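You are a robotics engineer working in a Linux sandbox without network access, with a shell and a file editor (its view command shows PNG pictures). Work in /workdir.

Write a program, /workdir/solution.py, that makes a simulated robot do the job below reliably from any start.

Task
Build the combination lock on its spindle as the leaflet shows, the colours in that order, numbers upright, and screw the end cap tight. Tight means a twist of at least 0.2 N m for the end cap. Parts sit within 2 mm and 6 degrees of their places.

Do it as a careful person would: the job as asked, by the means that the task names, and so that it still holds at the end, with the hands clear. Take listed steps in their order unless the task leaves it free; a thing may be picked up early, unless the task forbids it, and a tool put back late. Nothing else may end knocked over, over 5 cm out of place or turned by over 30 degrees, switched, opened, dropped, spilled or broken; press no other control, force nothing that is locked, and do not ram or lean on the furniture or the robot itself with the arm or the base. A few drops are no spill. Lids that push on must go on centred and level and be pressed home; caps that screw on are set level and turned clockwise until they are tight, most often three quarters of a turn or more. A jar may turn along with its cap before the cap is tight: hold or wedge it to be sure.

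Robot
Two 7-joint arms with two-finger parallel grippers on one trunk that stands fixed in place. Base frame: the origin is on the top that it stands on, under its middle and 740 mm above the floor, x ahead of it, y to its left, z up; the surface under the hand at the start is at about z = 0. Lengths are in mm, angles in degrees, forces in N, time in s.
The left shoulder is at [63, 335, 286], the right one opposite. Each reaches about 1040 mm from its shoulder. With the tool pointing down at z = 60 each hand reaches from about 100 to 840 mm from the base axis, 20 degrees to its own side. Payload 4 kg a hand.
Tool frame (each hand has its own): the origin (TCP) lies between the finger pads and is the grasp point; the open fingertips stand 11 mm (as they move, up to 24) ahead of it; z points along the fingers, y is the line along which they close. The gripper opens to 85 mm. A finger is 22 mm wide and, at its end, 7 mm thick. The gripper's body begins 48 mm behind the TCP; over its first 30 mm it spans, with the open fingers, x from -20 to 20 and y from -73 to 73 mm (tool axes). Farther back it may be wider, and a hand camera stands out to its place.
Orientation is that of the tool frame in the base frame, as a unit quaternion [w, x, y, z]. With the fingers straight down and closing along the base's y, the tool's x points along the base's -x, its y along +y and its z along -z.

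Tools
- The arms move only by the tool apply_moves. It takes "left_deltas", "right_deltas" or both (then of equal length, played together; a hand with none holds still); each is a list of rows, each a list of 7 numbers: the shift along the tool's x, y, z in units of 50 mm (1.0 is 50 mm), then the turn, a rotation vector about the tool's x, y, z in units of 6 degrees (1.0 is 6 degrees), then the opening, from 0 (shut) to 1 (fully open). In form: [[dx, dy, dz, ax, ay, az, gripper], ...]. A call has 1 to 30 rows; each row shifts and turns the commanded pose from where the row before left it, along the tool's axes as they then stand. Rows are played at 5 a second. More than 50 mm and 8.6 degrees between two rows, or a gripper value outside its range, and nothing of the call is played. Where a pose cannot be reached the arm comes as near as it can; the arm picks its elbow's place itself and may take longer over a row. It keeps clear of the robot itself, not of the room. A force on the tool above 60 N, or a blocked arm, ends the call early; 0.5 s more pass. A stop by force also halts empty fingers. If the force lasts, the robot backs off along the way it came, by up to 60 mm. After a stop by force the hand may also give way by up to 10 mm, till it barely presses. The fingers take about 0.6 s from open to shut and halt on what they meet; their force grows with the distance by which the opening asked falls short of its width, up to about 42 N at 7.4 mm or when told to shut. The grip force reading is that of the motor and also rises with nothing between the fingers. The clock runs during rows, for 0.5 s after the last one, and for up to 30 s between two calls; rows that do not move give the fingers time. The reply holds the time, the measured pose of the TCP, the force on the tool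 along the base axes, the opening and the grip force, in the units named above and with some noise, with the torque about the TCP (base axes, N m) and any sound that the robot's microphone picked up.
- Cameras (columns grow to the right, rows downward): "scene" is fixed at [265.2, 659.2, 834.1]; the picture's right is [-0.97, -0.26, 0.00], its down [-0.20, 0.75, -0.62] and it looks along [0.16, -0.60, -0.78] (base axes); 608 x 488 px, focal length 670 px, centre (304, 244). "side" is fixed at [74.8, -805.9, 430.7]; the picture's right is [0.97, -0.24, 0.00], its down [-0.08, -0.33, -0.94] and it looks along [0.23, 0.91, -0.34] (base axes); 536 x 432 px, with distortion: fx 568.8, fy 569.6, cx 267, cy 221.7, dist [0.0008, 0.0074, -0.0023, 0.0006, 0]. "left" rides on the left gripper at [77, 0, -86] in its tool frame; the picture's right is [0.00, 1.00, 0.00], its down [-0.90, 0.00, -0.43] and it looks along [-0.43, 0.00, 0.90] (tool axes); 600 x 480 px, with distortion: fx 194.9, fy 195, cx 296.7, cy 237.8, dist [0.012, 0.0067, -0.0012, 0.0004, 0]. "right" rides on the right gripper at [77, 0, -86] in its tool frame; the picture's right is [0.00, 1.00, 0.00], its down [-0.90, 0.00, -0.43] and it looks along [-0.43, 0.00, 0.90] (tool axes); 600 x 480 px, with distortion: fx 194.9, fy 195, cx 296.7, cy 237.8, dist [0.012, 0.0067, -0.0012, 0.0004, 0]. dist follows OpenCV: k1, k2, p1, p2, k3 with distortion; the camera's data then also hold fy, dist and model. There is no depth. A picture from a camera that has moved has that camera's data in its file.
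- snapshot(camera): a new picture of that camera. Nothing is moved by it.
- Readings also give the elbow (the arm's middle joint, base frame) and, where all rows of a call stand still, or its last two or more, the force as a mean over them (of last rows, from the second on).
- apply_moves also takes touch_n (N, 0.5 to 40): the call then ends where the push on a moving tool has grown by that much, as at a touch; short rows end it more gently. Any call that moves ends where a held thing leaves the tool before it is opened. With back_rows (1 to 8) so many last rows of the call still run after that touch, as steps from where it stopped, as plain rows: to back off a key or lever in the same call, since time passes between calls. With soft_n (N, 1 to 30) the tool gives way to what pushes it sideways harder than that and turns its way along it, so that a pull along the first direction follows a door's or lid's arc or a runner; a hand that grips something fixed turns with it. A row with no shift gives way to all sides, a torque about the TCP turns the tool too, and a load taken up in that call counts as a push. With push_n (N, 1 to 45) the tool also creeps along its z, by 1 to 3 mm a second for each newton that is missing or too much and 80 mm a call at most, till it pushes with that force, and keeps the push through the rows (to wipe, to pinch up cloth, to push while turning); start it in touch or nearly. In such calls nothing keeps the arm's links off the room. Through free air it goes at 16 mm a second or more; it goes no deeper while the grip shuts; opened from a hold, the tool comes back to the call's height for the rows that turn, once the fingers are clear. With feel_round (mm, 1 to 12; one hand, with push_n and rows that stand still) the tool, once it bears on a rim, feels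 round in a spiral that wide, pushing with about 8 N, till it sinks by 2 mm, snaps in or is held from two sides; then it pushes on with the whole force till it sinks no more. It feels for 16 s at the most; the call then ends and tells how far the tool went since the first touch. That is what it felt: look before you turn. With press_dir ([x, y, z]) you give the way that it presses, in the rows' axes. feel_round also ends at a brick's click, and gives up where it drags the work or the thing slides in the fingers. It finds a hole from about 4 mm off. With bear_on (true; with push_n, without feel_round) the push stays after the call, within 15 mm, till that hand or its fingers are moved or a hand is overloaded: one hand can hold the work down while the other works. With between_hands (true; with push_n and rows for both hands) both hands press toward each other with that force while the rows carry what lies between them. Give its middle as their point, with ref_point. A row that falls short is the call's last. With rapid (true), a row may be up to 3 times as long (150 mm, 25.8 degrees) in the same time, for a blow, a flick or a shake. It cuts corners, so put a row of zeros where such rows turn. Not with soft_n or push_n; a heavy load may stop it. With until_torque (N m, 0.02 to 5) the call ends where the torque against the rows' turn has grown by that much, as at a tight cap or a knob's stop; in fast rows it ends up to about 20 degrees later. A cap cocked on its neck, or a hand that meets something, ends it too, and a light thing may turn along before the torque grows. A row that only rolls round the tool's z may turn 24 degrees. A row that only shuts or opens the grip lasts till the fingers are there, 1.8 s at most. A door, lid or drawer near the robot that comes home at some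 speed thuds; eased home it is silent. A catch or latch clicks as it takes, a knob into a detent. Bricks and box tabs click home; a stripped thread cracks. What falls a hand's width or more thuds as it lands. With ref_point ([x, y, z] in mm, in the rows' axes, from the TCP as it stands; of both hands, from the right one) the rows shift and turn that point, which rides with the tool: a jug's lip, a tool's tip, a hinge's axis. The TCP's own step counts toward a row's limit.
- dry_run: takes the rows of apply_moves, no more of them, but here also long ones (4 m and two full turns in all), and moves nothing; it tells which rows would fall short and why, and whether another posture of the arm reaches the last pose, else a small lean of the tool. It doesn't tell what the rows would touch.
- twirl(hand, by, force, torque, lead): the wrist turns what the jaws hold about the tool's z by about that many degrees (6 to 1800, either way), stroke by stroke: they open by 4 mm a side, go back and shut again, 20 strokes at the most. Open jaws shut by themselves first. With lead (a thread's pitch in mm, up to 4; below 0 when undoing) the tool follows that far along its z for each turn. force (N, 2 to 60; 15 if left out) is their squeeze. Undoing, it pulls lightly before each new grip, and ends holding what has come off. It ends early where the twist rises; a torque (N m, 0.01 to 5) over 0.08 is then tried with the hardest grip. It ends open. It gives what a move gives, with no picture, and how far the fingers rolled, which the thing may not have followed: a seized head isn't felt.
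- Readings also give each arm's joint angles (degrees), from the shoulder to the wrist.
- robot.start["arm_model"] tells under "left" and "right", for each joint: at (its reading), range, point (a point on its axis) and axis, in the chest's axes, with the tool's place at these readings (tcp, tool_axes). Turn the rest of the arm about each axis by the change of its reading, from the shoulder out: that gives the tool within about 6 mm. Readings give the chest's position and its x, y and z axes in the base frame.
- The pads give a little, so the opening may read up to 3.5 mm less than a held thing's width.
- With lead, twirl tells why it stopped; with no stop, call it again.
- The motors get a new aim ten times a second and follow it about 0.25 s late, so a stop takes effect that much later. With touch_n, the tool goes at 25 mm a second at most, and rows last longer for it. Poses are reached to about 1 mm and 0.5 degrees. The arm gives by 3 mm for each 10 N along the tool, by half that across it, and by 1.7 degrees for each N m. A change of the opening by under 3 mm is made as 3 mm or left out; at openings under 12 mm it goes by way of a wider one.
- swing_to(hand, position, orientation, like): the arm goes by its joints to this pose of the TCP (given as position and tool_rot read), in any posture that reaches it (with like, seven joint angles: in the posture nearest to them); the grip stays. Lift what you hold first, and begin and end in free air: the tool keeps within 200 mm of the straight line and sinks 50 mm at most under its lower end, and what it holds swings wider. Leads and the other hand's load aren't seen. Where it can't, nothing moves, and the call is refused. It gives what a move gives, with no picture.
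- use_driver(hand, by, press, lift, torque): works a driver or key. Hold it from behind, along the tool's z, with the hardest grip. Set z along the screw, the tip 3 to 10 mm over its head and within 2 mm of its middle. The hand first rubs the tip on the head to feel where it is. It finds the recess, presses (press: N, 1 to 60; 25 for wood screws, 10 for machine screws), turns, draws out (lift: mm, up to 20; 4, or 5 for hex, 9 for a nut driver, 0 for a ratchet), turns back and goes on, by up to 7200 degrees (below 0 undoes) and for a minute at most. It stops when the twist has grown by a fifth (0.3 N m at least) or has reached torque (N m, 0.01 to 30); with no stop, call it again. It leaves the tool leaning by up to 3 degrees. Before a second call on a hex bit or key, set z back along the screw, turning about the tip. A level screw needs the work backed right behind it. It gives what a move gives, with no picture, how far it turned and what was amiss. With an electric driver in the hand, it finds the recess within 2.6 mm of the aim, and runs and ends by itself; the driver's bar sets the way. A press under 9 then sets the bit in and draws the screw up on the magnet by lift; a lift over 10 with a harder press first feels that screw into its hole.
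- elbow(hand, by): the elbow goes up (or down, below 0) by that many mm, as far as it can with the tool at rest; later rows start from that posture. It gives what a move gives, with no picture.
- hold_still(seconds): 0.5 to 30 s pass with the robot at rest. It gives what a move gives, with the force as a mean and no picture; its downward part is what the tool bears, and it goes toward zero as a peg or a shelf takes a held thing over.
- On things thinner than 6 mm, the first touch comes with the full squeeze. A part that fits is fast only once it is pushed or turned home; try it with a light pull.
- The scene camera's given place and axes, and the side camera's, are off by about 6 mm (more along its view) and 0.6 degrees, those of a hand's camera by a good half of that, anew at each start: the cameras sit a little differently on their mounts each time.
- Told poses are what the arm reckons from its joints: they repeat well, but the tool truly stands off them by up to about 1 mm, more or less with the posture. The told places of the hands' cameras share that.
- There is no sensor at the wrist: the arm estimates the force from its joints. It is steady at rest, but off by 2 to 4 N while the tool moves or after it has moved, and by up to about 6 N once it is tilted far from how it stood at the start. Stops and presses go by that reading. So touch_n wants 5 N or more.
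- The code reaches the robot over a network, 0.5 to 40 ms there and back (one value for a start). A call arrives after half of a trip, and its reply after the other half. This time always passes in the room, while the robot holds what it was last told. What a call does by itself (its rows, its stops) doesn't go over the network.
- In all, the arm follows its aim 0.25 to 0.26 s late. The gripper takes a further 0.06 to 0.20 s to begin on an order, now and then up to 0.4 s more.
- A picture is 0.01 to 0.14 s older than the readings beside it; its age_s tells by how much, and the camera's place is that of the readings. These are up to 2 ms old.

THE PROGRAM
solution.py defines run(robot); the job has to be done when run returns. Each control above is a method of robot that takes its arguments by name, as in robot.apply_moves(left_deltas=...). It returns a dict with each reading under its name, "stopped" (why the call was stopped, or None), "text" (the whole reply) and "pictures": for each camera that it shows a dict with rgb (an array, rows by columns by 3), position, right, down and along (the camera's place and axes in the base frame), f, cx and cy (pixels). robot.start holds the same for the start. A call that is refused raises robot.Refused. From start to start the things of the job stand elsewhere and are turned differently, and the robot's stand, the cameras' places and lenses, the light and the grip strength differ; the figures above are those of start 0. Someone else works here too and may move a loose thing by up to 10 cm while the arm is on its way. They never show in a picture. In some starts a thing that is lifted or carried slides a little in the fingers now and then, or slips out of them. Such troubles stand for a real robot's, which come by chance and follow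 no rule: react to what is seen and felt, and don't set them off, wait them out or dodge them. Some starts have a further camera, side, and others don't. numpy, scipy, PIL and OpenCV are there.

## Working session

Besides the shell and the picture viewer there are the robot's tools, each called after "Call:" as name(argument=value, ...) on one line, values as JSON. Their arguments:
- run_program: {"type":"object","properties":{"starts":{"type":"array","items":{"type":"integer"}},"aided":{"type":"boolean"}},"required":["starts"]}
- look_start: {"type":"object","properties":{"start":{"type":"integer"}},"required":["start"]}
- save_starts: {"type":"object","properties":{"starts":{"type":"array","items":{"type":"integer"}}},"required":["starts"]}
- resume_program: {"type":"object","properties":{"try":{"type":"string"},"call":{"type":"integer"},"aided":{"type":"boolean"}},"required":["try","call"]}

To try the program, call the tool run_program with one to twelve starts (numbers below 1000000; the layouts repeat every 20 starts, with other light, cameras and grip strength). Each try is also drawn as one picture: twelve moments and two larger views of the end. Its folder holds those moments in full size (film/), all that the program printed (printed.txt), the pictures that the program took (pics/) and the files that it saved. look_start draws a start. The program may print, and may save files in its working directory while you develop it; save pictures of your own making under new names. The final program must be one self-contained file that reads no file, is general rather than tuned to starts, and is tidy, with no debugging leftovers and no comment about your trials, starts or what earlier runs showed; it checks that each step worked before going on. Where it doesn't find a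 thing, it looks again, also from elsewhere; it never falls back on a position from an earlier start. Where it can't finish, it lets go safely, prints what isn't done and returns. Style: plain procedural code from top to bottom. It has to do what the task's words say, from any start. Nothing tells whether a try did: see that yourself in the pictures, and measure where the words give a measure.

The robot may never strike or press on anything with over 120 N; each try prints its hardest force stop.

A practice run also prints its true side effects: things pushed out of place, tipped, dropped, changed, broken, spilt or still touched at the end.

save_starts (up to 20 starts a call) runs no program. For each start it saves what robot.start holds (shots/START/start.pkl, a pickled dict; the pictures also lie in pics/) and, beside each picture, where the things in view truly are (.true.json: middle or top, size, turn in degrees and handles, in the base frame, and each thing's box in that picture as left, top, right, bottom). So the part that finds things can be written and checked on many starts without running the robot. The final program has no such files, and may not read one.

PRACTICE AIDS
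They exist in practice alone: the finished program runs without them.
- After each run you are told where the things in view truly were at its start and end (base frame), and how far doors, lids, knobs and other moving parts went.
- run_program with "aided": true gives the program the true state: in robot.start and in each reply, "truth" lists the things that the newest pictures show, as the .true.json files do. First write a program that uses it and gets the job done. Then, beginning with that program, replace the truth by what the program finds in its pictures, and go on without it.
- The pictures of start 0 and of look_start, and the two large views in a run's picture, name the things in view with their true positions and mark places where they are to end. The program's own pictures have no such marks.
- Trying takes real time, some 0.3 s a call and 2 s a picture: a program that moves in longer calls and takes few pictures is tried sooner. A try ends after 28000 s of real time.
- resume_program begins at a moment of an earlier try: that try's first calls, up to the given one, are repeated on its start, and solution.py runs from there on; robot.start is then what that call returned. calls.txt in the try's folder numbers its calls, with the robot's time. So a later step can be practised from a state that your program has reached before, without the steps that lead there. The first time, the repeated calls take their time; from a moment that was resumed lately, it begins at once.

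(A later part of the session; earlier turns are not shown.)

```bash
cd /workdir && cat src/p3_vision.py src/p4_find.py
```

```text
# ---------------------------------------------------------------- pictures

def project(view, points):
    """Pixels of points in the base frame, and their depth along the view."""
    x, y, depth = np.moveaxis((points - view["position"]) @ view["frame"], -1, 0)
    x, y = x / np.maximum(depth, 1.0), y / np.maximum(depth, 1.0)
    k1, k2, p1, p2, k3 = view["dist"]
    r2 = np.minimum(x * x + y * y, 9.0)
    bulge = 1 + r2 * (k1 + r2 * (k2 + r2 * k3))
    column = view["f"] * (x * bulge + 2 * p1 * x * y + p2 * (r2 + 2 * x * x)) + view["cx"]
    row = view["fy"] * (y * bulge + 2 * p2 * x * y + p1 * (r2 + 2 * y * y)) + view["cy"]
    return column, row, depth


def sample(view, layer, points):
    """What one of the view's layers shows at these points."""
    column, row, _ = project(view, points)
    flat = [np.float32(a).reshape(len(a), -1) for a in (column, row)]
    values = cv2.remap(view[layer], *flat, cv2.INTER_LINEAR, borderMode=cv2.BORDER_REPLICATE)
    return values.reshape(column.shape + view[layer].shape[2:])


def in_sight(view, points):
    """Which points lie in the picture and are not hidden by the camera's own gripper."""
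    column, row, depth = project(view, points)
    rows, columns = view["rgb"].shape[:2]
    inside = (depth > 20) & (column > 2) & (column < columns - 3) & (row > 2) & (row < rows - 3)
    position, axes = view["tool"]
    eye = (view["position"] - position) @ axes
    way = (points - view["position"]) @ axes
    gap, tip = view["opening"] / 2, fingertip(view["opening"])
    for face in (11.0, 0.0, -11.0):
        share = (face - eye[0]) / np.minimum(way[..., 0], -1e-3)
        across, along = np.abs(eye[1] + share * way[..., 1]), eye[2] + share * way[..., 2]
        finger = (along < tip + 2) & (across > gap - 1.5) & (across < gap + 11 + 1.1 * (tip - along))
        inside &= (share > 1) | ~(finger | (along < -38))
    return inside


def make_view(picture, tool, opening, mount):
    """A picture with its camera's place corrected by the measured mount, and its colour layers."""
    frame = np.column_stack([unit(np.array(picture[key], float)) for key in ("right", "down", "along")])
    view = {key: picture[key] for key in ("rgb", "f", "cx", "cy")}
    view.update(fy=picture.get("fy", picture["f"]), dist=picture.get("dist", np.zeros(5)), opening=opening)
    axes = tool[1]
    told = np.array(picture["position"], float)
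    view["tool"] = (told - axes @ CAMERA_IN_TOOL, axes)
    view["bias"] = view["tool"][0] - tool[0]
    view["position"] = told + axes @ mount[:3]
    view["frame"] = rotation(axes @ mount[3:]) @ frame
    view["shades"] = shades(np.float32(picture["rgb"]))
    view["tones"] = np.float32(picture["rgb"] @ np.array([[0.33, 1.0, 0.5], [0.34, -1.0, 0.5], [0.33, 0.0, -1.0]]))
    return view


def shades(rgb):
    """Lightness, redness and yellowness on a log scale, so that gains only shift them."""
    red, green, blue = np.moveaxis(np.log(rgb + 12.0), -1, 0)
    return np.float32(np.stack([(red + green + blue) / 3, red - green, (red + green) / 2 - blue], axis=-1))


# ---------------------------------------------------------------- fitting outlines to edges

def nearest_edges(view, points, normals, reach, stress):
    """Offset in pixels along each normal to the best edge within reach, and that edge's contrast."""
    pixel = np.linalg.norm(points - view["position"], axis=-1) / view["f"]
    offsets = np.arange(-reach - 1.5, reach + 1.6, 0.5)
    profile = sample(view, "tones", points[..., None, :] + (pixel[..., None] * normals)[..., None, :] * offsets[:, None])
    light = profile[..., 0].mean(axis=-1, keepdims=True) + 15.0
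    contrast = np.linalg.norm((profile[..., 3:, :] - profile[..., :-3, :]) * np.float32(stress), axis=-1) / light
    offsets = (offsets[3:] + offsets[:-3]) / 2
    before, middle, after = contrast[..., :-2], contrast[..., 1:-1], contrast[..., 2:]
    merit = np.sqrt(middle) * np.exp(-0.7 * (offsets[1:-1] / reach) ** 2) * (middle >= np.maximum(before, after))
    best = np.argmax(merit, axis=-1)[..., None]
    before, middle, after, merit = (np.take_along_axis(a, best, -1)[..., 0] for a in (before, middle, after, merit))
    fraction = np.clip(0.5 * (after - before) / (2 * middle - before - after + 1e-6), -0.5, 0.5)
    return offsets[1:-1][best[..., 0]] + 0.5 * fraction, middle * (merit > 0), pixel


def align(outline, centres, frames, views, reaches, spread, stress=(1.0, 1.0, 1.0), masked=True):
    """Move each of several poses of a model until its outline lies on edges in all the views.

    `outline(centres, frames, eye)` gives points, tangents and which of them show. `spread` is how
    far each pose may stray, in mm and degrees along the base axes. Returns the poses and, for each,
    the share of its outline that edges bear out."""
    centres, frames = np.array(centres, float), np.array(frames, float)
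    stiffness = np.diag(1.0 / (np.array(spread) * ([1.0] * 3 + [np.pi / 180] * 3)) ** 2)
    strayed = np.zeros((len(centres), 6))
    for reach in reaches:
        system = np.tile(stiffness, (len(centres), 1, 1))
        pull = -strayed @ stiffness
        support, count = np.zeros(len(centres)), np.zeros(len(centres))
        for view in views:
            points, tangents, shown = outline(centres, frames, view["position"])
            if masked:
                shown = shown & in_sight(view, points)
            normals = unit(np.cross(tangents, points - view["position"]))
            gap, contrast, pixel = nearest_edges(view, points, normals, reach, stress)
            sure = shown * contrast ** 2 / (contrast ** 2 + 0.07 ** 2)
            weight = sure / (1 + (gap / (0.35 * reach)) ** 2) ** 2
            slope = np.concatenate([normals, np.cross(points - centres[:, None], normals)], -1) / pixel[..., None]
            system += np.einsum("kn,kni,knj->kij", weight, slope, slope)
            pull += np.einsum("kn,kni->ki", weight * gap, slope)
            support += np.sum(sure * np.exp(-(gap / 0.8) ** 2), axis=1)
            count += np.sum(shown, axis=1)
        step = np.linalg.solve(system, pull[..., None])[..., 0]
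        strayed += step
        centres += step[:, :3]
        frames = Rotation.from_rotvec(step[:, 3:]).as_matrix() @ frames
    return centres, frames, support / (count + 10.0)


def line_outline(segments, spacing):
    """Outline of a rigid model that is made of straight edges."""
    points, tangents = [], []
    for start, end in np.array(segments, float):
        count = int(np.ceil(np.linalg.norm(end - start) / spacing))
        points += [start + (end - start) * (i + 0.5) / count for i in range(count)]
        tangents += [unit(end - start)] * count

    def outline(centres, frames, eye):
        turned = np.transpose(frames, (0, 2, 1))
        return centres[:, None] + points @ turned, tangents @ turned, np.ones((len(centres), len(points)), bool)

    return outline


def tube_outline(outer, bore, low, high, count=28):
    """Outline of a tube that reaches from `low` to `high` along the z axis of its frame."""
    angles = (np.arange(count) + 0.5) * 2 * np.pi / count
    cos, sin = np.cos(angles)[:, None], np.sin(angles)[:, None]
    length = high - low
    levels = np.linspace(-0.5, 0.5, int(length / 2.5) + 2)[1:-1, None] * length

    def outline(centres, frames, eye):
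        axis = frames[:, None, :, 2]
        middle = centres[:, None] + axis * (low + high) / 2
        rise = np.sum((eye - middle) * axis, axis=-1, keepdims=True)
        axis, rise = axis * np.where(rise < 0, -1, 1), np.abs(rise)
        toward = eye - middle - rise * axis
        reach = np.linalg.norm(toward, axis=-1, keepdims=True)
        toward = unit(toward)
        aside = np.cross(axis, toward)
        radial, round_way = cos * toward + sin * aside, cos * aside - sin * toward
        pixel = np.hypot(rise, reach) / 195
        slant = length / (rise + length / 2)
        everywhere = np.ones(radial.shape[:2] + (1,), bool)
        curves = [(middle + axis * length / 2 + outer * radial, round_way, everywhere),
                  (middle - axis * length / 2 + outer * radial, round_way, (reach * cos - outer) * slant > 1.5 * pixel)]
        if bore:
            through = np.linalg.norm(bore * radial + (reach * toward - bore * radial) * slant, axis=-1, keepdims=True)
            curves += [(middle + axis * length / 2 + bore * radial, round_way, everywhere & (rise > 0.25 * reach)),
                       (middle - axis * length / 2 + bore * radial, round_way, through < bore - 1.5 * pixel)]
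        graze = np.minimum(outer / (reach + 1e-6), 1.0)
        for side in (-1, 1):
            points = middle + outer * (graze * toward + side * np.sqrt(1 - graze ** 2) * aside) + levels * axis
            curves.append((points, axis + 0 * points, (reach * slant > 3 * pixel) & (graze < 0.9) & (levels == levels)))
        points, tangents, shown = (np.concatenate(parts, axis=1) for parts in zip(*curves))
        return points, tangents, shown[..., 0]

    return outline


def measure_mount(views):
    """How far a hand's camera sits off its told place, from where it sees the open finger pads.

    Returns the shift and the turn in the tool's axes, and how well the pads were matched."""
    edges = PAD_EDGES + [0, views[0]["opening"] / 2, 0]
    outline = line_outline(np.vstack([edges, edges * [1, -1, 1]]) - CAMERA_IN_TOOL, 1.0)
    frame = np.mean([view["tool"][1].T @ view["frame"] for view in views], axis=0)
    blend = dict(views[0], position=CAMERA_IN_TOOL, frame=frame, tones=np.mean([view["tones"] for view in views], axis=0))
    starts = CAMERA_IN_TOOL + np.array(list(itertools.product(np.arange(-8, 9, 2), repeat=3)))
    centres, frames, scores = align(outline, starts, [np.eye(3)] * len(starts), [blend], (3, 2, 1.5, 1.5, 1.5),
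                                    (8, 8, 8, 0.15, 0.15, 0.3), masked=False)
    best = np.argmax(scores)
    turn = -Rotation.from_matrix(frames[best]).as_rotvec(degrees=True)
    return np.append(CAMERA_IN_TOOL - centres[best], turn), scores[best]


# ---------------------------------------------------------------- finding things

def stress_for(kind):
    """Weights of lightness, redness and yellowness in edges; brass glints too much to trust its lightness."""
    return (0.5, 1.0, 1.3) if kind == "hub" else (1.0, 1.0, 1.0)


def gaps_below(job, kind, centres, frames):
    """Height of a part's lowest point over the table or the board, for each of several poses."""
    outer, _, height = SHAPES[kind]
    rim = np.array([level_way(angle) * (outer - 0.5) + UP * level * height
                    for angle in range(0, 360, 10) for level in (-0.5, 0.0, 0.5)])
    points = centres[:, None] + rim @ np.transpose(frames, (0, 2, 1))
    return np.min(points[..., 2] - ground(job, points, -2.0), axis=1)


def tilt_of(axis):
    return np.degrees(np.arccos(np.minimum(np.abs(axis[..., 2]), 1.0)))


def fit_part(job, views, kind, near, thorough=True):
    """The resting pose near a place in which a part of this kind best explains the edges in the views."""
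    outline, stress = tube_outline(*OUTLINES[kind]), stress_for(kind)
    offsets = [np.zeros(3)] + [5.0 * level_way(heading) for heading in range(0, 360, 60 if thorough else 120)]
    tilts = ((25, 60), (50, 45), (90, 45)) if thorough else ((35, 90), (90, 90))
    ways = [np.cos(np.radians(tilt)) * UP + np.sin(np.radians(tilt)) * level_way(heading)
            for tilt, step in tilts for heading in range(0, 360, step)]
    fits = []
    for axes, spread in (([UP], (5, 5, 0.6, 0.3, 0.3, 0.3)), (ways, (5, 5, 2.5, 20, 20, 20))):
        frames = np.array([upright_frame(axis) for axis in axes for _ in offsets])
        centres = np.array([near + offset for _ in axes for offset in offsets])
        centres[:, 2] -= gaps_below(job, kind, centres, frames)
        if kind == "spacer" and len(axes) == 1:
            centres, frames = np.vstack([centres, centres + UP * SPACER_STAND]), np.vstack([frames, frames])
        centres, frames, scores = align(outline, centres, frames, views, (4, 3, 2), spread, stress)
        best = np.argsort(-scores)[:10]
        centres, frames, scores = align(outline, centres[best], frames[best], views, (2, 1.5, 1.5, 1.5), spread, stress)
        if len(axes) > 1:
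            tilt = tilt_of(frames[:, :, 2])
            least = np.degrees(np.arcsin(BOARD_TOP / 2 / SHAPES[kind][0])) - 2
            unpropped = ((np.abs(on_board(job, centres) + 4) > SHAPES[kind][0]) | (tilt < least)) & (tilt < 78)
            floating = np.maximum(np.abs(gaps_below(job, kind, centres, frames)) - 2.0, 0)
            scores = scores - 0.02 - 0.15 * unpropped - 0.03 * floating - 0.2 * (tilt < 9)
        fits += zip(scores, centres, frames[:, :, 2])
    score, centre, axis = max(fits, key=lambda fit: fit[0])
    return {"kind": kind, "centre": centre, "axis": axis if tilt_of(axis) > 9 else UP, "score": score}


def silhouette(rays, eye, axis, kind):
    """How far each ray from the eye is blocked by a part that lies at the origin, from 0 to 1."""
    outer, bore, low, high = OUTLINES[kind]
    slope = rays @ axis
    slope = np.where(np.abs(slope) < 1e-4, 1e-4, slope)
    ends = np.sort([(level - eye @ axis) / slope for level in (low, high)], axis=0)
    start, way = eye - (eye @ axis) * axis, rays - slope[..., None] * axis
    square, cross = np.sum(way * way, axis=-1) + 1e-9, way @ start
    first, last, nearest = (np.sqrt(np.abs(square * t * t + 2 * cross * t + start @ start))
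                            for t in (*ends, np.clip(-cross / square, *ends)))
    return np.float32(np.clip(0.5 + np.minimum(outer - nearest, np.maximum(first, last) - bore), 0, 1))


def brass_at(view, points):
    """From 1 where a view shows brass, or its glint, to -1 where it shows what lies round it."""
    shade, seen = sample(view, "shades", points) - view["grey"], in_sight(view, points)
    golden = shade[..., 2] - shade[..., 1]
    brass = np.clip((golden - 0.25 - 0.45 * np.median(golden)) / 0.1, -1, 1)
    glint = np.clip((shade[..., 0] - np.percentile(shade[..., 0], 75) - 0.13) / 0.06, -1, 0.7)
    return np.float32(np.maximum(brass, glint) * seen)


def fit_hub(job, views, near):
    """The resting pose near a place whose silhouette best covers the brass in the views.

    Brass glints too much for its edges to tell how a hub lies."""
    cell, side, play = 0.7, 24, 20
    near = np.append(near[:2], ground(job, near) + 7)
    across = np.arange(-side - play, side + play + 1) * cell
    patches = []
    for view in views:
        sight = upright_frame(unit(view["position"] - near))
        points = across[None, :, None] * sight[:, 0] + across[:, None, None] * sight[:, 1]
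        rays = (points + near - view["position"])[play:-play, play:-play]
        patches.append((view["position"] - near, sight, rays, brass_at(view, near + points)))
    fits = [{"kind": "hub", "centre": near, "axis": UP, "score": 0.0, "merit": -np.inf}]
    if np.mean([np.sum(brass[play:-play, play:-play] > 0) for *_, brass in patches]) < 120:
        return fits[0]
    places = plan_grid(near - 9, near + 9.5, 0.0, 1.0).reshape(-1, 3)
    for tilt, step, span in ((0, 360, 360), (18, 45, 360), (32, 20, 360), (45, 15, 360), (58, 20, 360), (90, 10, 180)):
        for heading in range(0, span, step):
            axis = np.cos(np.radians(tilt)) * UP + np.sin(np.radians(tilt)) * level_way(heading)
            centres = places - UP * gaps_below(job, "hub", places, upright_frame(axis)[None])[:, None]
            merit, dice = 0.0, 0.0
            for eye, sight, rays, brass in patches:
                mask = silhouette(rays, eye, axis, "hub")
                cover = cv2.dilate(cv2.matchTemplate(brass, mask, cv2.TM_CCORR), np.ones((2, 2)))
                shifts = np.clip(np.round((centres - near) @ sight[:, :2] / cell + 0.5).astype(int) + play, 0, 2 * play)
                covered = cover[shifts[:, 1], shifts[:, 0]]
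                whole = np.sum(np.maximum(brass, 0) * (np.hypot(across, across[:, None]) < 22))
                merit, dice = merit + covered / 700, dice + (covered + mask.sum()) / (whole + mask.sum())
            propped = (np.abs(on_board(job, centres) + 4) < 11) | (tilt in (0, 90))
            merit = merit / len(views) - 0.03 * (tilt > 0) - 0.08 * ~propped
            best = np.argmax(merit)
            fits.append({"kind": "hub", "centre": centres[best], "axis": axis, "merit": merit[best],
                         "score": 2 * (dice[best] / len(views) - 0.55)})
    return max(fits, key=lambda fit: fit["merit"])


def plan_grid(low, high, z, cell=2.0):
    x, y = np.meshgrid(np.arange(low[0], high[0], cell), np.arange(low[1], high[1], cell), indexing="ij")
    return np.stack([x, y, np.full_like(x, z)], axis=-1)


def steepness(view, points):
    """How well a view shows these points from above: 0 where hidden or seen at a graze."""
    way = unit(view["position"] - points)
    return in_sight(view, points) * np.clip(way[..., 2] - 0.5, 0, 1)


def find_board(views):
    """The wooden board as a rectangle: its middle, axes and half sizes."""
    grid = plan_grid((0, -600), (680, 600), BOARD_TOP)
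    votes, weights = 0.0, 1e-6
    for view in views:
        warmth = view["shades"][..., 1:] @ np.float32([0.5, 0.87])
        view["wooden"] = np.float32(np.abs(cv2.blur(warmth, (3, 3)) - np.percentile(warmth, 40) - 0.34) < 0.17)
        weight = steepness(view, grid)
        votes, weights = votes + weight * sample(view, "wooden", grid), weights + weight
    wood = cv2.morphologyEx(np.uint8(votes / weights > 0.5), cv2.MORPH_OPEN, np.ones((3, 3)))
    contours = cv2.findContours(wood, cv2.RETR_EXTERNAL, cv2.CHAIN_APPROX_NONE)[0]
    if not contours or max(map(cv2.contourArea, contours)) < 20000:
        return None
    columns, rows = max(contours, key=cv2.contourArea)[:, 0].T
    edge = grid[rows, columns, :2]
    fits = []
    for angle in np.arange(-30, 30, 0.25):
        axes = rotation(UP * angle)[:2, :2]
        local, sides, count = edge @ axes, [], 0
        for values, sign in itertools.product(local.T, (-1, 1)):
            outermost = np.sort(sign * values[sign * values > np.max(sign * values) - 45])
            crowd = np.searchsorted(outermost, outermost + 3.0) - np.arange(len(outermost))
            first = np.argmax(crowd)
            sides.append(sign * (outermost[first:first + crowd[first]].mean() + 1.0))
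            count += crowd[first]
        fits.append((count - abs(angle), np.reshape(sides, (2, 2)), axes))
    _, sides, axes = max(fits, key=lambda fit: fit[0])
    return {"middle": axes @ sides.mean(axis=1), "axes": axes, "half": np.diff(sides)[:, 0] / 2}


def grey_shade(job, view):
    """The shade of a grey as light as the board in this view, or None if little of the board shows."""
    board = job["board"]
    points = plan_grid(-board["half"] + 8, board["half"] - 8, BOARD_TOP, 8.0).reshape(-1, 3)
    points[:, :2] = board["middle"] + points[:, :2] @ board["axes"].T
    points = points[steepness(view, points) > 0]
    return np.median(sample(view, "shades", points), axis=0) - WOOD_TINT if len(points) > 40 else None


def oddness(views, grid):
    """How much each cell of the grid differs from the table or board round it."""
    total, weights = 0.0, 1e-6
    for view in views:
        shade = sample(view, "shades", grid) - view["grey"]
        coded = np.uint8(np.clip(shade * [60, 100, 100] + 128, 0, 255))
        difference = (np.float32(coded) - cv2.medianBlur(coded, 33)) / [60 * 0.5, 100 * 0.25, 100 * 0.25]
        weight = steepness(view, grid)
        total, weights = total + weight * np.minimum(np.linalg.norm(difference, axis=-1), 1.0), weights + weight
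    return np.float32(total / weights)


def blobs(odd, grid, radius, most):
    """Places where a patch of this radius stands out from what lies round it, the clearest first."""
    distance = 2.0 * np.hypot(*np.mgrid[-16:17, -16:17])
    disc, halo = distance < radius + 1, (distance > radius + 3) & (distance < radius + 10)
    values = cv2.GaussianBlur(cv2.filter2D(odd, -1, disc / disc.sum() - 0.6 * halo / halo.sum()), (0, 0), 1.0)
    found = (values == cv2.dilate(values, np.uint8(distance < radius + 2))) & (values > 0.08)
    return grid[found][np.argsort(-values[found])][:most]


def tint(shade):
    """Hue in degrees and saturation of a shade that is counted from grey."""
    return np.degrees(np.arctan2(shade[..., 2], shade[..., 1])), np.hypot(shade[..., 1], shade[..., 2])


def name_by_colour(views, part):
    """What a fitted part is called, or None if its colour does not suit its kind."""
    outer, bore, _, top = OUTLINES[part["kind"]]
    radial = np.array([level_way(angle) for angle in range(0, 360, 15)]) @ upright_frame(part["axis"]).T
    seen = []
    for view in views:
        way = unit(view["position"] - part["centre"])
        wall = outer * radial[radial @ way > 0.6]
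        face = radial * (outer + bore) / 2 + part["axis"] * top * np.sign(way @ part["axis"])
        points = part["centre"] + (np.vstack([face, wall, wall]) if abs(way @ part["axis"]) > 0.5 else wall)
        seen += list((sample(view, "shades", points) - view["grey"])[in_sight(view, points)])
    if len(seen) < 5:
        return None
    shade = np.median(seen, axis=0)
    hue, saturation = tint(shade)
    if part["kind"] == "ring":
        name = min(HUES, key=lambda colour: abs(wrap(hue - HUES[colour])))
        return name if saturation > 0.3 + 0.15 * (name == "orange") and abs(wrap(hue - HUES[name])) < 18 else None
    suits = {"hub": 60 < hue < 100 and saturation > 0.17, "cap": saturation < 0.15 and shade[0] < -0.4}
    return part["kind"] if suits.get(part["kind"], saturation < 0.18 and shade[0] > -0.7) else None


def identify(job, views, near, kinds, thorough):
    """The fits of these kinds of part near a place whose colour suits them."""
    views = [view for view in views if steepness(view, near) > 0]
    fits = [fit_hub(job, views, near) if kind == "hub" else fit_part(job, views, kind, near, thorough)
            for kind in kinds if views]
    fits = [dict(fit, name=name_by_colour(views, fit)) for fit in fits]
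    return [fit for fit in fits if fit["name"]]


def is_free(parts, place, distance):
    return all(apart(place, part["centre"]) > distance for part in parts)


def find_parts(job, views, wanted):
    """The best matches in the views for the names that are wanted, no two in the same place."""
    middle, half = job["board"]["middle"], job["board"]["half"]
    grid = plan_grid(middle - half - [130, 130], middle + half + [70, 130], BOARD_TOP + 6)
    odd = oddness(views, grid) * (terrain(dict(job, parts=[]), grid) < 60)
    job["odd"] = (grid, odd)
    small, large = blobs(odd, grid, 12.0, 40), blobs(odd, grid, 19.0, 40)
    parts, wanted = [], list(wanted)
    for thorough, least in ((False, 0.48), (True, 0.3)):
        kinds = {kind_of(name) for name in wanted}
        fits = [fit for places, group in ((small, kinds if thorough else kinds & {"hub"}), (large, kinds - {"hub"}))
                for near in places if is_free(parts, near, 16) for fit in identify(job, views, near, group, thorough)]
        for fit in sorted(fits, key=lambda fit: -fit["score"]):
            refuted = [part for part in job["refuted"] if part["name"] == fit["name"]]
            if (fit["name"] in wanted and fit["score"] > least and is_free(parts, fit["centre"], 20)
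                    and is_free(refuted, fit["centre"], 6)):
                wanted.remove(fit["name"])
                parts.append(fit)
    return parts


def joined(*outlines):
    def outline(centres, frames, eye):
        return [np.concatenate(parts, axis=1) for parts in zip(*(each(centres, frames, eye) for each in outlines))]

    return outline


def find_spindle(job, views):
    """The spindle's tip, over the middle of the largest dark thing on the board."""
    middle, half = job["board"]["middle"], job["board"]["half"]
    grid = plan_grid(middle - half, middle + half, SEAT_Z - 10)
    dark, weights = 0.0, 1e-6
    for view in views:
        weight = steepness(view, grid)
        dark, weights = dark + weight * ((sample(view, "shades", grid) - view["grey"])[..., 0] < -0.4), weights + weight
    dark = cv2.GaussianBlur(dark / weights, (0, 0), 9) * (on_board(job, grid) > 30)
    body = grid[np.unravel_index(np.argmax(dark), dark.shape)]
    starts = plan_grid(body - 12, body + 13, TIP_Z, 4.0).reshape(-1, 3)
    outline = joined(tube_outline(TIP_RADIUS, 0, SHOULDER_Z - TIP_Z, 0),
                     tube_outline(SHAFT_RADIUS, 0, SEAT_Z - TIP_Z, SHOULDER_Z - TIP_Z))
    centres, _, scores = align(outline, starts, [np.eye(3)] * len(starts), views, (4, 3, 2, 1.5),
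                               (5, 5, 1, 0.1, 0.1, 0.1))
    return centres[np.argmax(scores)] if dark.max() > 0.5 else None


def leaflet_grid(job):
    """Points on the leaflet's page, row by row from its foot, 2 mm apart."""
    board = job["board"]
    across, up = np.meshgrid(np.arange(-330.0, 330.0, 2.0), np.arange(-30.0, 220.0, 2.0))
    local = np.stack([board["half"][0] + LEAFLET_GAP + up * np.sin(np.radians(LEAFLET_LEAN)), across], axis=-1)
    return np.dstack([board["middle"] + local @ board["axes"].T, up * np.cos(np.radians(LEAFLET_LEAN))])


def read_colours(job, view):
    """The colour bands of the finished lock on the leaflet, from the bottom up, and how clear they are."""
    grid = leaflet_grid(job)
    shade, seen = sample(view, "shades", grid), in_sight(view, grid)
    if np.sum(seen) < 1000:
        return 0.0, None
    paper = np.median(shade[seen & (shade[..., 0] >= np.percentile(shade[seen, 0], 70))], axis=0)
    hue, saturation = tint(shade - paper)
    misses = np.abs(wrap(hue[..., None] - list(HUES.values())))
    bands = (misses == misses.min(axis=-1, keepdims=True)) & (seen & (saturation > 0.25))[..., None]
    bands = np.dstack([cv2.blur(np.float32(band), (7, 3)) for band in np.moveaxis(bands, -1, 0)])
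    readings = []
    for pitch, order in itertools.product(np.arange(5.0, 7.6, 0.5), itertools.permutations(range(len(HUES)))):
        firsts = [int(round(pitch * k)) for k in range(len(HUES))]
        stack = np.min([bands[first:first + len(bands) - firsts[-1], :, i] for first, i in zip(firsts, order)], axis=0)
        readings.append((stack.max(), [list(HUES)[i] for i in order]))
    return max(readings)
```

```bash
cd /workdir && cat src/p5_look.py src/p6_work.py
```

```text
# ---------------------------------------------------------------- looking about

def shoot(job, hand):
    picture = job["robot"].snapshot(camera=hand)["pictures"][hand]
    return picture, measured(job, hand), job["reading"][hand + "_opening"]


def develop(job, hand, shot):
    view = make_view(*shot, job["mount"][hand])
    grey = grey_shade(job, view)
    view["grey"] = job["grey"][hand] = job["grey"].get(hand, np.zeros(3)) if grey is None else grey
    return view


def look(job, hand):
    return develop(job, hand, shoot(job, hand))


def sweep(job, turn):
    """Pictures of the work place from above, by each hand in turn; every sweep takes them from other places."""
    shots = {}
    sway = (0.0, -1.0, 0.6)[turn % 3]
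    for hand in sorted(HANDS, key=lambda hand: abs(measured(job, hand)[0][1])):
        park(job, other(hand))
        set_opening(job, hand, FULL_OPENING)
        axes, shots[hand] = tool_axes(-90 * SIDE[hand], 25), []
        for x, y in ((300 - 20 * sway, 170 + 30 * sway), (350 + 25 * sway, 40 + 45 * sway),
                     (260 - 25 * sway, -90 + 45 * sway), (320 + 40 * sway, -230)):
            go(job, hand, np.array([x, y * SIDE[hand], 300.0]) - axes @ CAMERA_IN_TOOL, axes)
            shots[hand].append(shoot(job, hand))
    return shots


def survey(job):
    """Find the board, the spindle and the parts that are still to be fitted."""
    shots = sweep(job, job["sweeps"])
    job["sweeps"] += 1
    for hand in HANDS:
        if job["mount score"].get(hand, 0.0) < 0.8:
            mount, score = measure_mount([make_view(*shot, np.zeros(6)) for shot in shots[hand]])
            if score > job["mount score"].get(hand, 0.0):
                job["mount"][hand], job["mount score"][hand] = mount, score
    if "board" not in job:
        board = find_board([make_view(*shot, job["mount"][hand]) for hand in HANDS for shot in shots[hand]])
        if board is None:
            return
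        job["board"] = board
    views = [develop(job, hand, shot) for hand in HANDS for shot in shots[hand]]
    if "tip" not in job:
        tip = find_spindle(job, views)
        if tip is None:
            return
        job["tip"] = tip
    job["parts"] = find_parts(job, views, job["to fit"])


def go_to_best(job, hand, options):
    """Go to the best of the scored poses that the arm can get to."""
    return any(go(job, hand, position, axes) for _, position, axes in sorted(options, key=lambda o: -o[0])[:4])


def comfort(job, hand, position, axes):
    """How well a pose suits the arm; it falls steeply once the leeway is used up."""
    room = leeway(job, hand, position, axes)
    return min(room, 12.0) + 3 * min(room, 0.0)


def roll_between(job, hand, pose, other_pose):
    return abs(posture(job["arm"][hand], *pose)[5] - posture(job["arm"][hand], *other_pose)[5])


def read_leaflet(job):
    """The order of the rings' colours in the leaflet's picture of the finished lock."""
    board, normal = job["board"], rotation([0, LEAFLET_LEAN, 0]) @ [-1.0, 0.0, 0.0]
    for across, distance in ((-90, 240), (-60, 280), (0, 300), (-140, 220), (90, 260)):
        foot = board["middle"] + board["axes"] @ [board["half"][0] + LEAFLET_GAP, across]
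        target = np.append(foot, 0.0) + 75 * (rotation([0, LEAFLET_LEAN, 0]) @ UP)
        eye = target + distance * unit(normal + 0.7 * UP)
        options = {hand: [] for hand in HANDS}
        for hand, heading, lean in itertools.product(HANDS, range(-90, 91, 15), (20, 33, 45)):
            axes = tool_axes(heading, lean)
            position = eye - axes @ CAMERA_IN_TOOL
            aslant = angle_between(target - eye, axes[:, 2])
            cramped = min(0.0, clearance(job, position, axes, hand_points(FULL_OPENING)) - 10)
            options[hand].append((comfort(job, hand, position, axes) - aslant / 5 + cramped, position, axes))
        hand = max(HANDS, key=lambda hand: max(option[0] for option in options[hand]))
        park(job, other(hand))
        go_to_best(job, hand, options[hand])
        clearness, colours = read_colours(job, look(job, hand))
        if clearness > 0.55:
            return colours
    raise Unfinished("the colours on the leaflet could not be read")


def look_closely(job, hand, centre, avoid, towards, aside=30.0):
    """A near view of a place, along another line than those to avoid and with the wrist rolled much as in `towards`."""
    points, options = hand_points(job["reading"][hand + "_opening"]), []
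    for heading, lean, side in itertools.product(range(-180, 180, 20), (5, 20, 33, 50), (-aside, aside)):
        axes = tool_axes(heading, lean)
        position = centre - axes @ [12, side, 58]
        lift = max(0.0, 12 - clearance(job, position, axes, points))
        position = position + UP * lift
        sight = position + axes @ CAMERA_IN_TOOL - centre
        line = centre + np.linspace(0, min(1.0, (TIP_Z - centre[2]) / sight[2]), 12)[:, None] * sight
        hidden = 1 < np.min(apart(line, job["tip"])) < 26
        novelty = min(angle_between(sight, way) for way in avoid)
        options.append((comfort(job, hand, position, axes) - lift / 3 + min(novelty, 28) / 2 - 15 * hidden
                        - roll_between(job, hand, (position, axes), towards) / 15, position, axes))
    go_to_best(job, hand, options)
    return look(job, hand)


# ---------------------------------------------------------------- taking hold of parts

def pad_cover(part, position, axes):
    """Length of the part's wall, along its axis, that the shut pads bear on."""
    outer, _, height = SHAPES[part["kind"]]
    wall = (part["centre"] + np.linspace(-0.48, 0.48, 25)[:, None] * height * part["axis"] - position) @ axes
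    return height * np.mean((np.abs(wall[:, 0]) < 10.5) & (np.abs(wall[:, 2] - fingertip(2 * outer) + 16) < 15.7))


def open_width(part):
    return 2 * SHAPES[part["kind"]][0] + 13


def grasp_pose(job, part, points, heading, lean, ahead):
    """The pose that takes a part by its wall, as low as suits it and as the surroundings allow."""
    outer, _, height = SHAPES[part["kind"]]
    axes = tool_axes(heading, lean)
    side = 1.0 if lean >= 0 else -1.0
    depth = 6.5 if part["kind"] == "spacer" or tilt_of(part["axis"]) > 9 else height / 2 - 4.0
    corner = part["centre"] - UP * depth + level_way(heading) * (ahead - side * np.interp(abs(lean), [0, 33], [11, 1.5]))
    position = corner - axes @ [-11 * side, 0, fingertip(2 * outer)]
    least = 0.6 if part["kind"] == "spacer" else 1.5
    return position + UP * max(0.0, least - clearance(job, position, axes, points, part)), axes


def work_lean(job, part):
    """The lean in which a part is taken to the spindle; the cap is turned about the tool's axis."""
    on_stand = part["centre"][2] > BOARD_TOP + SPACER_STAND / 2
    return 0.0 if part["kind"] == "cap" or (part["kind"] == "spacer" and not on_stand) else WORK_LEAN


def spindle_axes(job, hand, lean):
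    """Tool axes with this lean, in the order in which they suit the arm all the way down the spindle."""
    others = {key: value for key, value in job.items() if key != "tip"}
    options = []
    for heading in range(-180, 180, 10):
        axes = tool_axes(heading, lean)
        low, high = (np.append(job["tip"][:2], z) - axes @ [-8.5, 0, 22] for z in (SEAT_Z if lean else 70, TIP_Z + 30))
        beside = high - (30 if lean else 68) * level_way(heading)
        score = min(comfort(job, hand, position, axes) for position in (low, high, beside))
        score += min(0.0, *(clearance(others, position, axes, hand_points(50)) - 8 for position in (low, beside)))
        options.append((score - roll_between(job, hand, (high, axes), measured(job, hand)) / 60, axes))
    return [axes for _, axes in sorted(options, key=lambda option: -option[0])]


def lean_to_part(part, axes):
    """The lean that the tool would have if the part in it were brought level."""
    axis = (part["axis"] * np.sign(part["axis"][2] + 1e-9)) @ axes
    return np.degrees(np.arctan2(axis[0], -axis[2]))


def ways_to_grasp(part):
    """Headings, leans and offsets along the pads: the usual ones first, then those for tight places."""
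    if tilt_of(part["axis"]) > 9:
        downhill = np.degrees(np.arctan2(part["axis"][1], part["axis"][0]))
        return [itertools.product([downhill + turn + skew for turn in (0, 180) for skew in skews], leans, aheads)
                for skews, leans, aheads in (((-10, 0, 10), range(-40, 60, 8), (-4, 0, 4)),
                                             ((-25, -17, -5, 5, 17, 25), range(-48, 64, 6), (-7, -3, 3, 7)))]
    return [itertools.product(range(-180, 180, 15), (0.0, 16.0, WORK_LEAN), (0,)),
            itertools.product(range(-175, 180, 10), (-40, -28, -18, -9, 0, 9, 18, 25, WORK_LEAN, 42, 52), (-5, 0, 5))]


def plan_grasp(job, part, hands):
    """The best way to take a part: straight to the spindle if it lies flat, else to lay it down flat first.

    Returns None if there is no room for any."""
    (outer, _, height), tilt = SHAPES[part["kind"]], tilt_of(part["axis"])
    points = np.vstack([hand_points(open_width(part)), hand_points(2 * outer)])
    failed = [plan for plan in job["failed"] if apart(plan["place"], part["centre"]) < 15]
    plans = []
    for ways in ways_to_grasp(part):
        for heading, lean, ahead in ways:
            pose = grasp_pose(job, part, points, heading, lean, ahead)
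            share = min(pad_cover(part, *pose) / min(height - 0.5, 7.0), 1.0)
            room = room_to_spindle(job, *pose, open_width(part))
            if share < 0.45 or room < 3:
                continue
            direct = tilt <= 9 and lean == work_lean(job, part) and ahead == 0
            level_lean = lean_to_part(part, pose[1])
            if tilt > 70:
                level_lean = (level_lean + 90) % 180 - 90
            score = 30 * share + 14 * direct - 10 * abs(part["axis"] @ pose[1][:, 1]) - abs(ahead) / 3
            score -= 4 * max(0.0, 9 - room) + max(0.0, abs(level_lean - 8) - 55) / 2
            for hand in hands:
                ease = min(comfort(job, hand, pose[0] + UP * rise, pose[1]) for rise in (0, 60))
                reach = apart(pose[0], job["arm"][hand]["shoulder"])
                tried = sum(4 + 12 * (np.linalg.norm(turn_between(plan["pose"][1], pose[1])) < 25)
                            for plan in failed if plan["hand"] == hand)
                plans.append({"score": score + ease - max(0.0, reach - 400) / 12 - tried, "hand": hand, "pose": pose,
                              "place": part["centre"], "direct": direct, "level lean": level_lean})
        if any(plan["score"] > 28 for plan in plans):
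            break
    now = {hand: measured(job, hand) for hand in hands}
    return max(plans, default=None,
               key=lambda plan: plan["score"] - roll_between(job, plan["hand"], plan["pose"], now[plan["hand"]]) / 90)


def examine(job, hand, part, towards):
    """Fit a part anew to two near views of it. Returns whether it is there."""
    first = look_closely(job, hand, part["centre"], [UP], towards)
    second = look_closely(job, hand, part["centre"], [UP, first["position"] - part["centre"]], towards)
    fits = identify(job, [first, second], part["centre"], [part["kind"]], True)
    if fits and fits[0]["name"] == part["name"] and fits[0]["score"] > 0.25:
        part.update(fits[0])
        return True
    return False


def refit(view, part, spread, offsets):
    """Match a part whose pose is nearly known to one view. Returns its centre, its axis and the score."""
    centres = part["centre"] + np.array(offsets)
    centres, frames, scores = align(tube_outline(*OUTLINES[part["kind"]]), centres,
                                    [upright_frame(part["axis"])] * len(centres), [view], (3, 2, 1.5, 1.5), spread,
                                    stress_for(part["kind"]))
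    best = np.argmax(scores)
    return centres[best], frames[best][:, 2], scores[best]


def around(radius, count=6):
    return [radius * level_way(360.0 * i / count) for i in range(count)]


def forget(job, part):
    job["parts"] = [known for known in job["parts"] if known is not part]


def is_empty(job, hand):
    return job["reading"][hand + "_opening"] < 10


def holds(job, hand, part):
    return -3.8 < job["reading"][hand + "_opening"] - 2 * SHAPES[part["kind"]][0] < 2.0


def take(job, part, plan):
    """Check from just above that the part is still there, then grip and lift it.

    Returns its centre in the tool's axes, or None if the hand is empty."""
    hand, (position, axes) = plan["hand"], plan["pose"]
    if not go(job, hand, position + UP * 28, axes):
        return None
    view = look(job, hand)
    if part["kind"] == "hub":
        centre, score = map(fit_hub(job, [view], part["centre"]).get, ("centre", "score"))
    else:
        centre, _, score = refit(view, part, (3, 3, 0.3, 1, 1, 1), [np.zeros(3)] + around(2.5))
    if score < 0.2 or apart(centre, part["centre"]) > 5:
        return None
    held = (part["centre"] - position) @ axes
    position = position + (centre - part["centre"] - view["bias"]) * [1, 1, 0]
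    settle(job, hand, position + UP * 20, axes, 0.5)
    follow(job, hand, [(position + UP * 8, axes), (position, axes)], step=4.0, touch_n=9)
    if measured(job, hand)[0][2] < position[2] + 1.5:
        set_opening(job, hand, 0.0)
        if holds(job, hand, part):
            shift(job, hand, UP * 30, step=8.0)
    if holds(job, hand, part):
        forget(job, part)
        return held
    set_opening(job, hand, open_width(part))
    shift(job, hand, UP * 30, step=8.0)
    return None


def lay_flat(job, hand, part, held, level_lean):
    """Set the held part down level on a free spot of the board."""
    outer, _, height = SHAPES[part["kind"]]
    grid, odd = job["odd"]
    spots = grid[::6, ::6][cv2.dilate(odd, np.ones((2 * int(outer / 2) + 7,) * 2))[::6, ::6] < 0.4]
    spots = [spot for spot in spots if on_board(job, spot) > outer + 14 and apart(spot, job["tip"]) > 85
             and is_free(job["parts"], spot, 55)]
    here, lean = measured(job, hand), np.clip(level_lean, -32, 50)
    askew = np.radians(abs(level_lean - lean))
    options = []
    for spot, heading in itertools.product(spots, heading_of(here[1]) + np.arange(-90, 91, 30)):
        axes = tool_axes(heading, lean)
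        position = np.append(spot[:2], BOARD_TOP + np.cos(askew) * height / 2 + np.sin(askew) * outer) - axes @ held
        reach = apart(spot, job["arm"][hand]["shoulder"])
        options.append((comfort(job, hand, position, axes) - apart(spot, here[0]) / 60 - abs(reach - 360) / 30
                        - roll_between(job, hand, (position, axes), here) / 45, position, axes))
    options = sorted(options, key=lambda option: -option[0])[:60]
    lifts = [max(0.0, 1.0 - clearance(job, *option[1:], hand_points(2 * outer + 4))) for option in options]
    go_to_best(job, hand, [(score - 2 * lift, position + UP * (lift + 15), axes)
                           for (score, position, axes), lift in zip(options, lifts)])
    if holds(job, hand, part):
        lower(job, hand, held, outer)
        position, axes = measured(job, hand)
        job["parts"].append(dict(part, centre=np.append((position + axes @ held)[:2], BOARD_TOP + height / 2), axis=UP))
    set_opening(job, hand, open_width(part))
    shift(job, hand, UP * 35, step=10.0)


def lower(job, hand, held, outer):
    """Let the hand down until the held part or a finger meets what lies below."""
    position, axes = measured(job, hand)
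    room = clearance(job, position, axes, hand_points(2 * outer))
    shift(job, hand, -UP * max(0.0, room - 14))
    shift(job, hand, -UP * min(room - 0.5, 13.5), step=1.5, touch_n=5)


def fetch(job, name):
    """Get a part of this name into a hand, level and ready for the spindle.

    Returns the hand, the part and its centre in the tool's axes."""
    for _ in range(18):
        choices = [(part, plan_grasp(job, part, HANDS)) for part in job["parts"] if part["name"] == name]
        choices = [(part, plan) for part, plan in choices if plan]
        if not choices:
            survey(job)
            if not any(part["name"] == name for part in job["parts"]):
                job["refuted"].clear()
            continue
        part, plan = max(choices, key=lambda choice: choice[1]["score"] + 60 * min(choice[0]["score"], 0.55))
        hand = plan["hand"]
        park(job, other(hand))
        set_opening(job, hand, open_width(part))
        if not examine(job, hand, part, plan["pose"]):
            job["refuted"].append(part)
            survey(job)
            continue
        best = plan_grasp(job, part, [hand])
        held = take(job, part, best) if best and best["score"] > min(plan["score"] - 15, 10) else None
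        if held is None:
            job["failed"].append(best or plan)
        elif best["direct"]:
            return hand, part, held
        else:
            lay_flat(job, hand, part, held, best["level lean"])
    raise Unfinished(f"the {name} could not be found or picked up")
```

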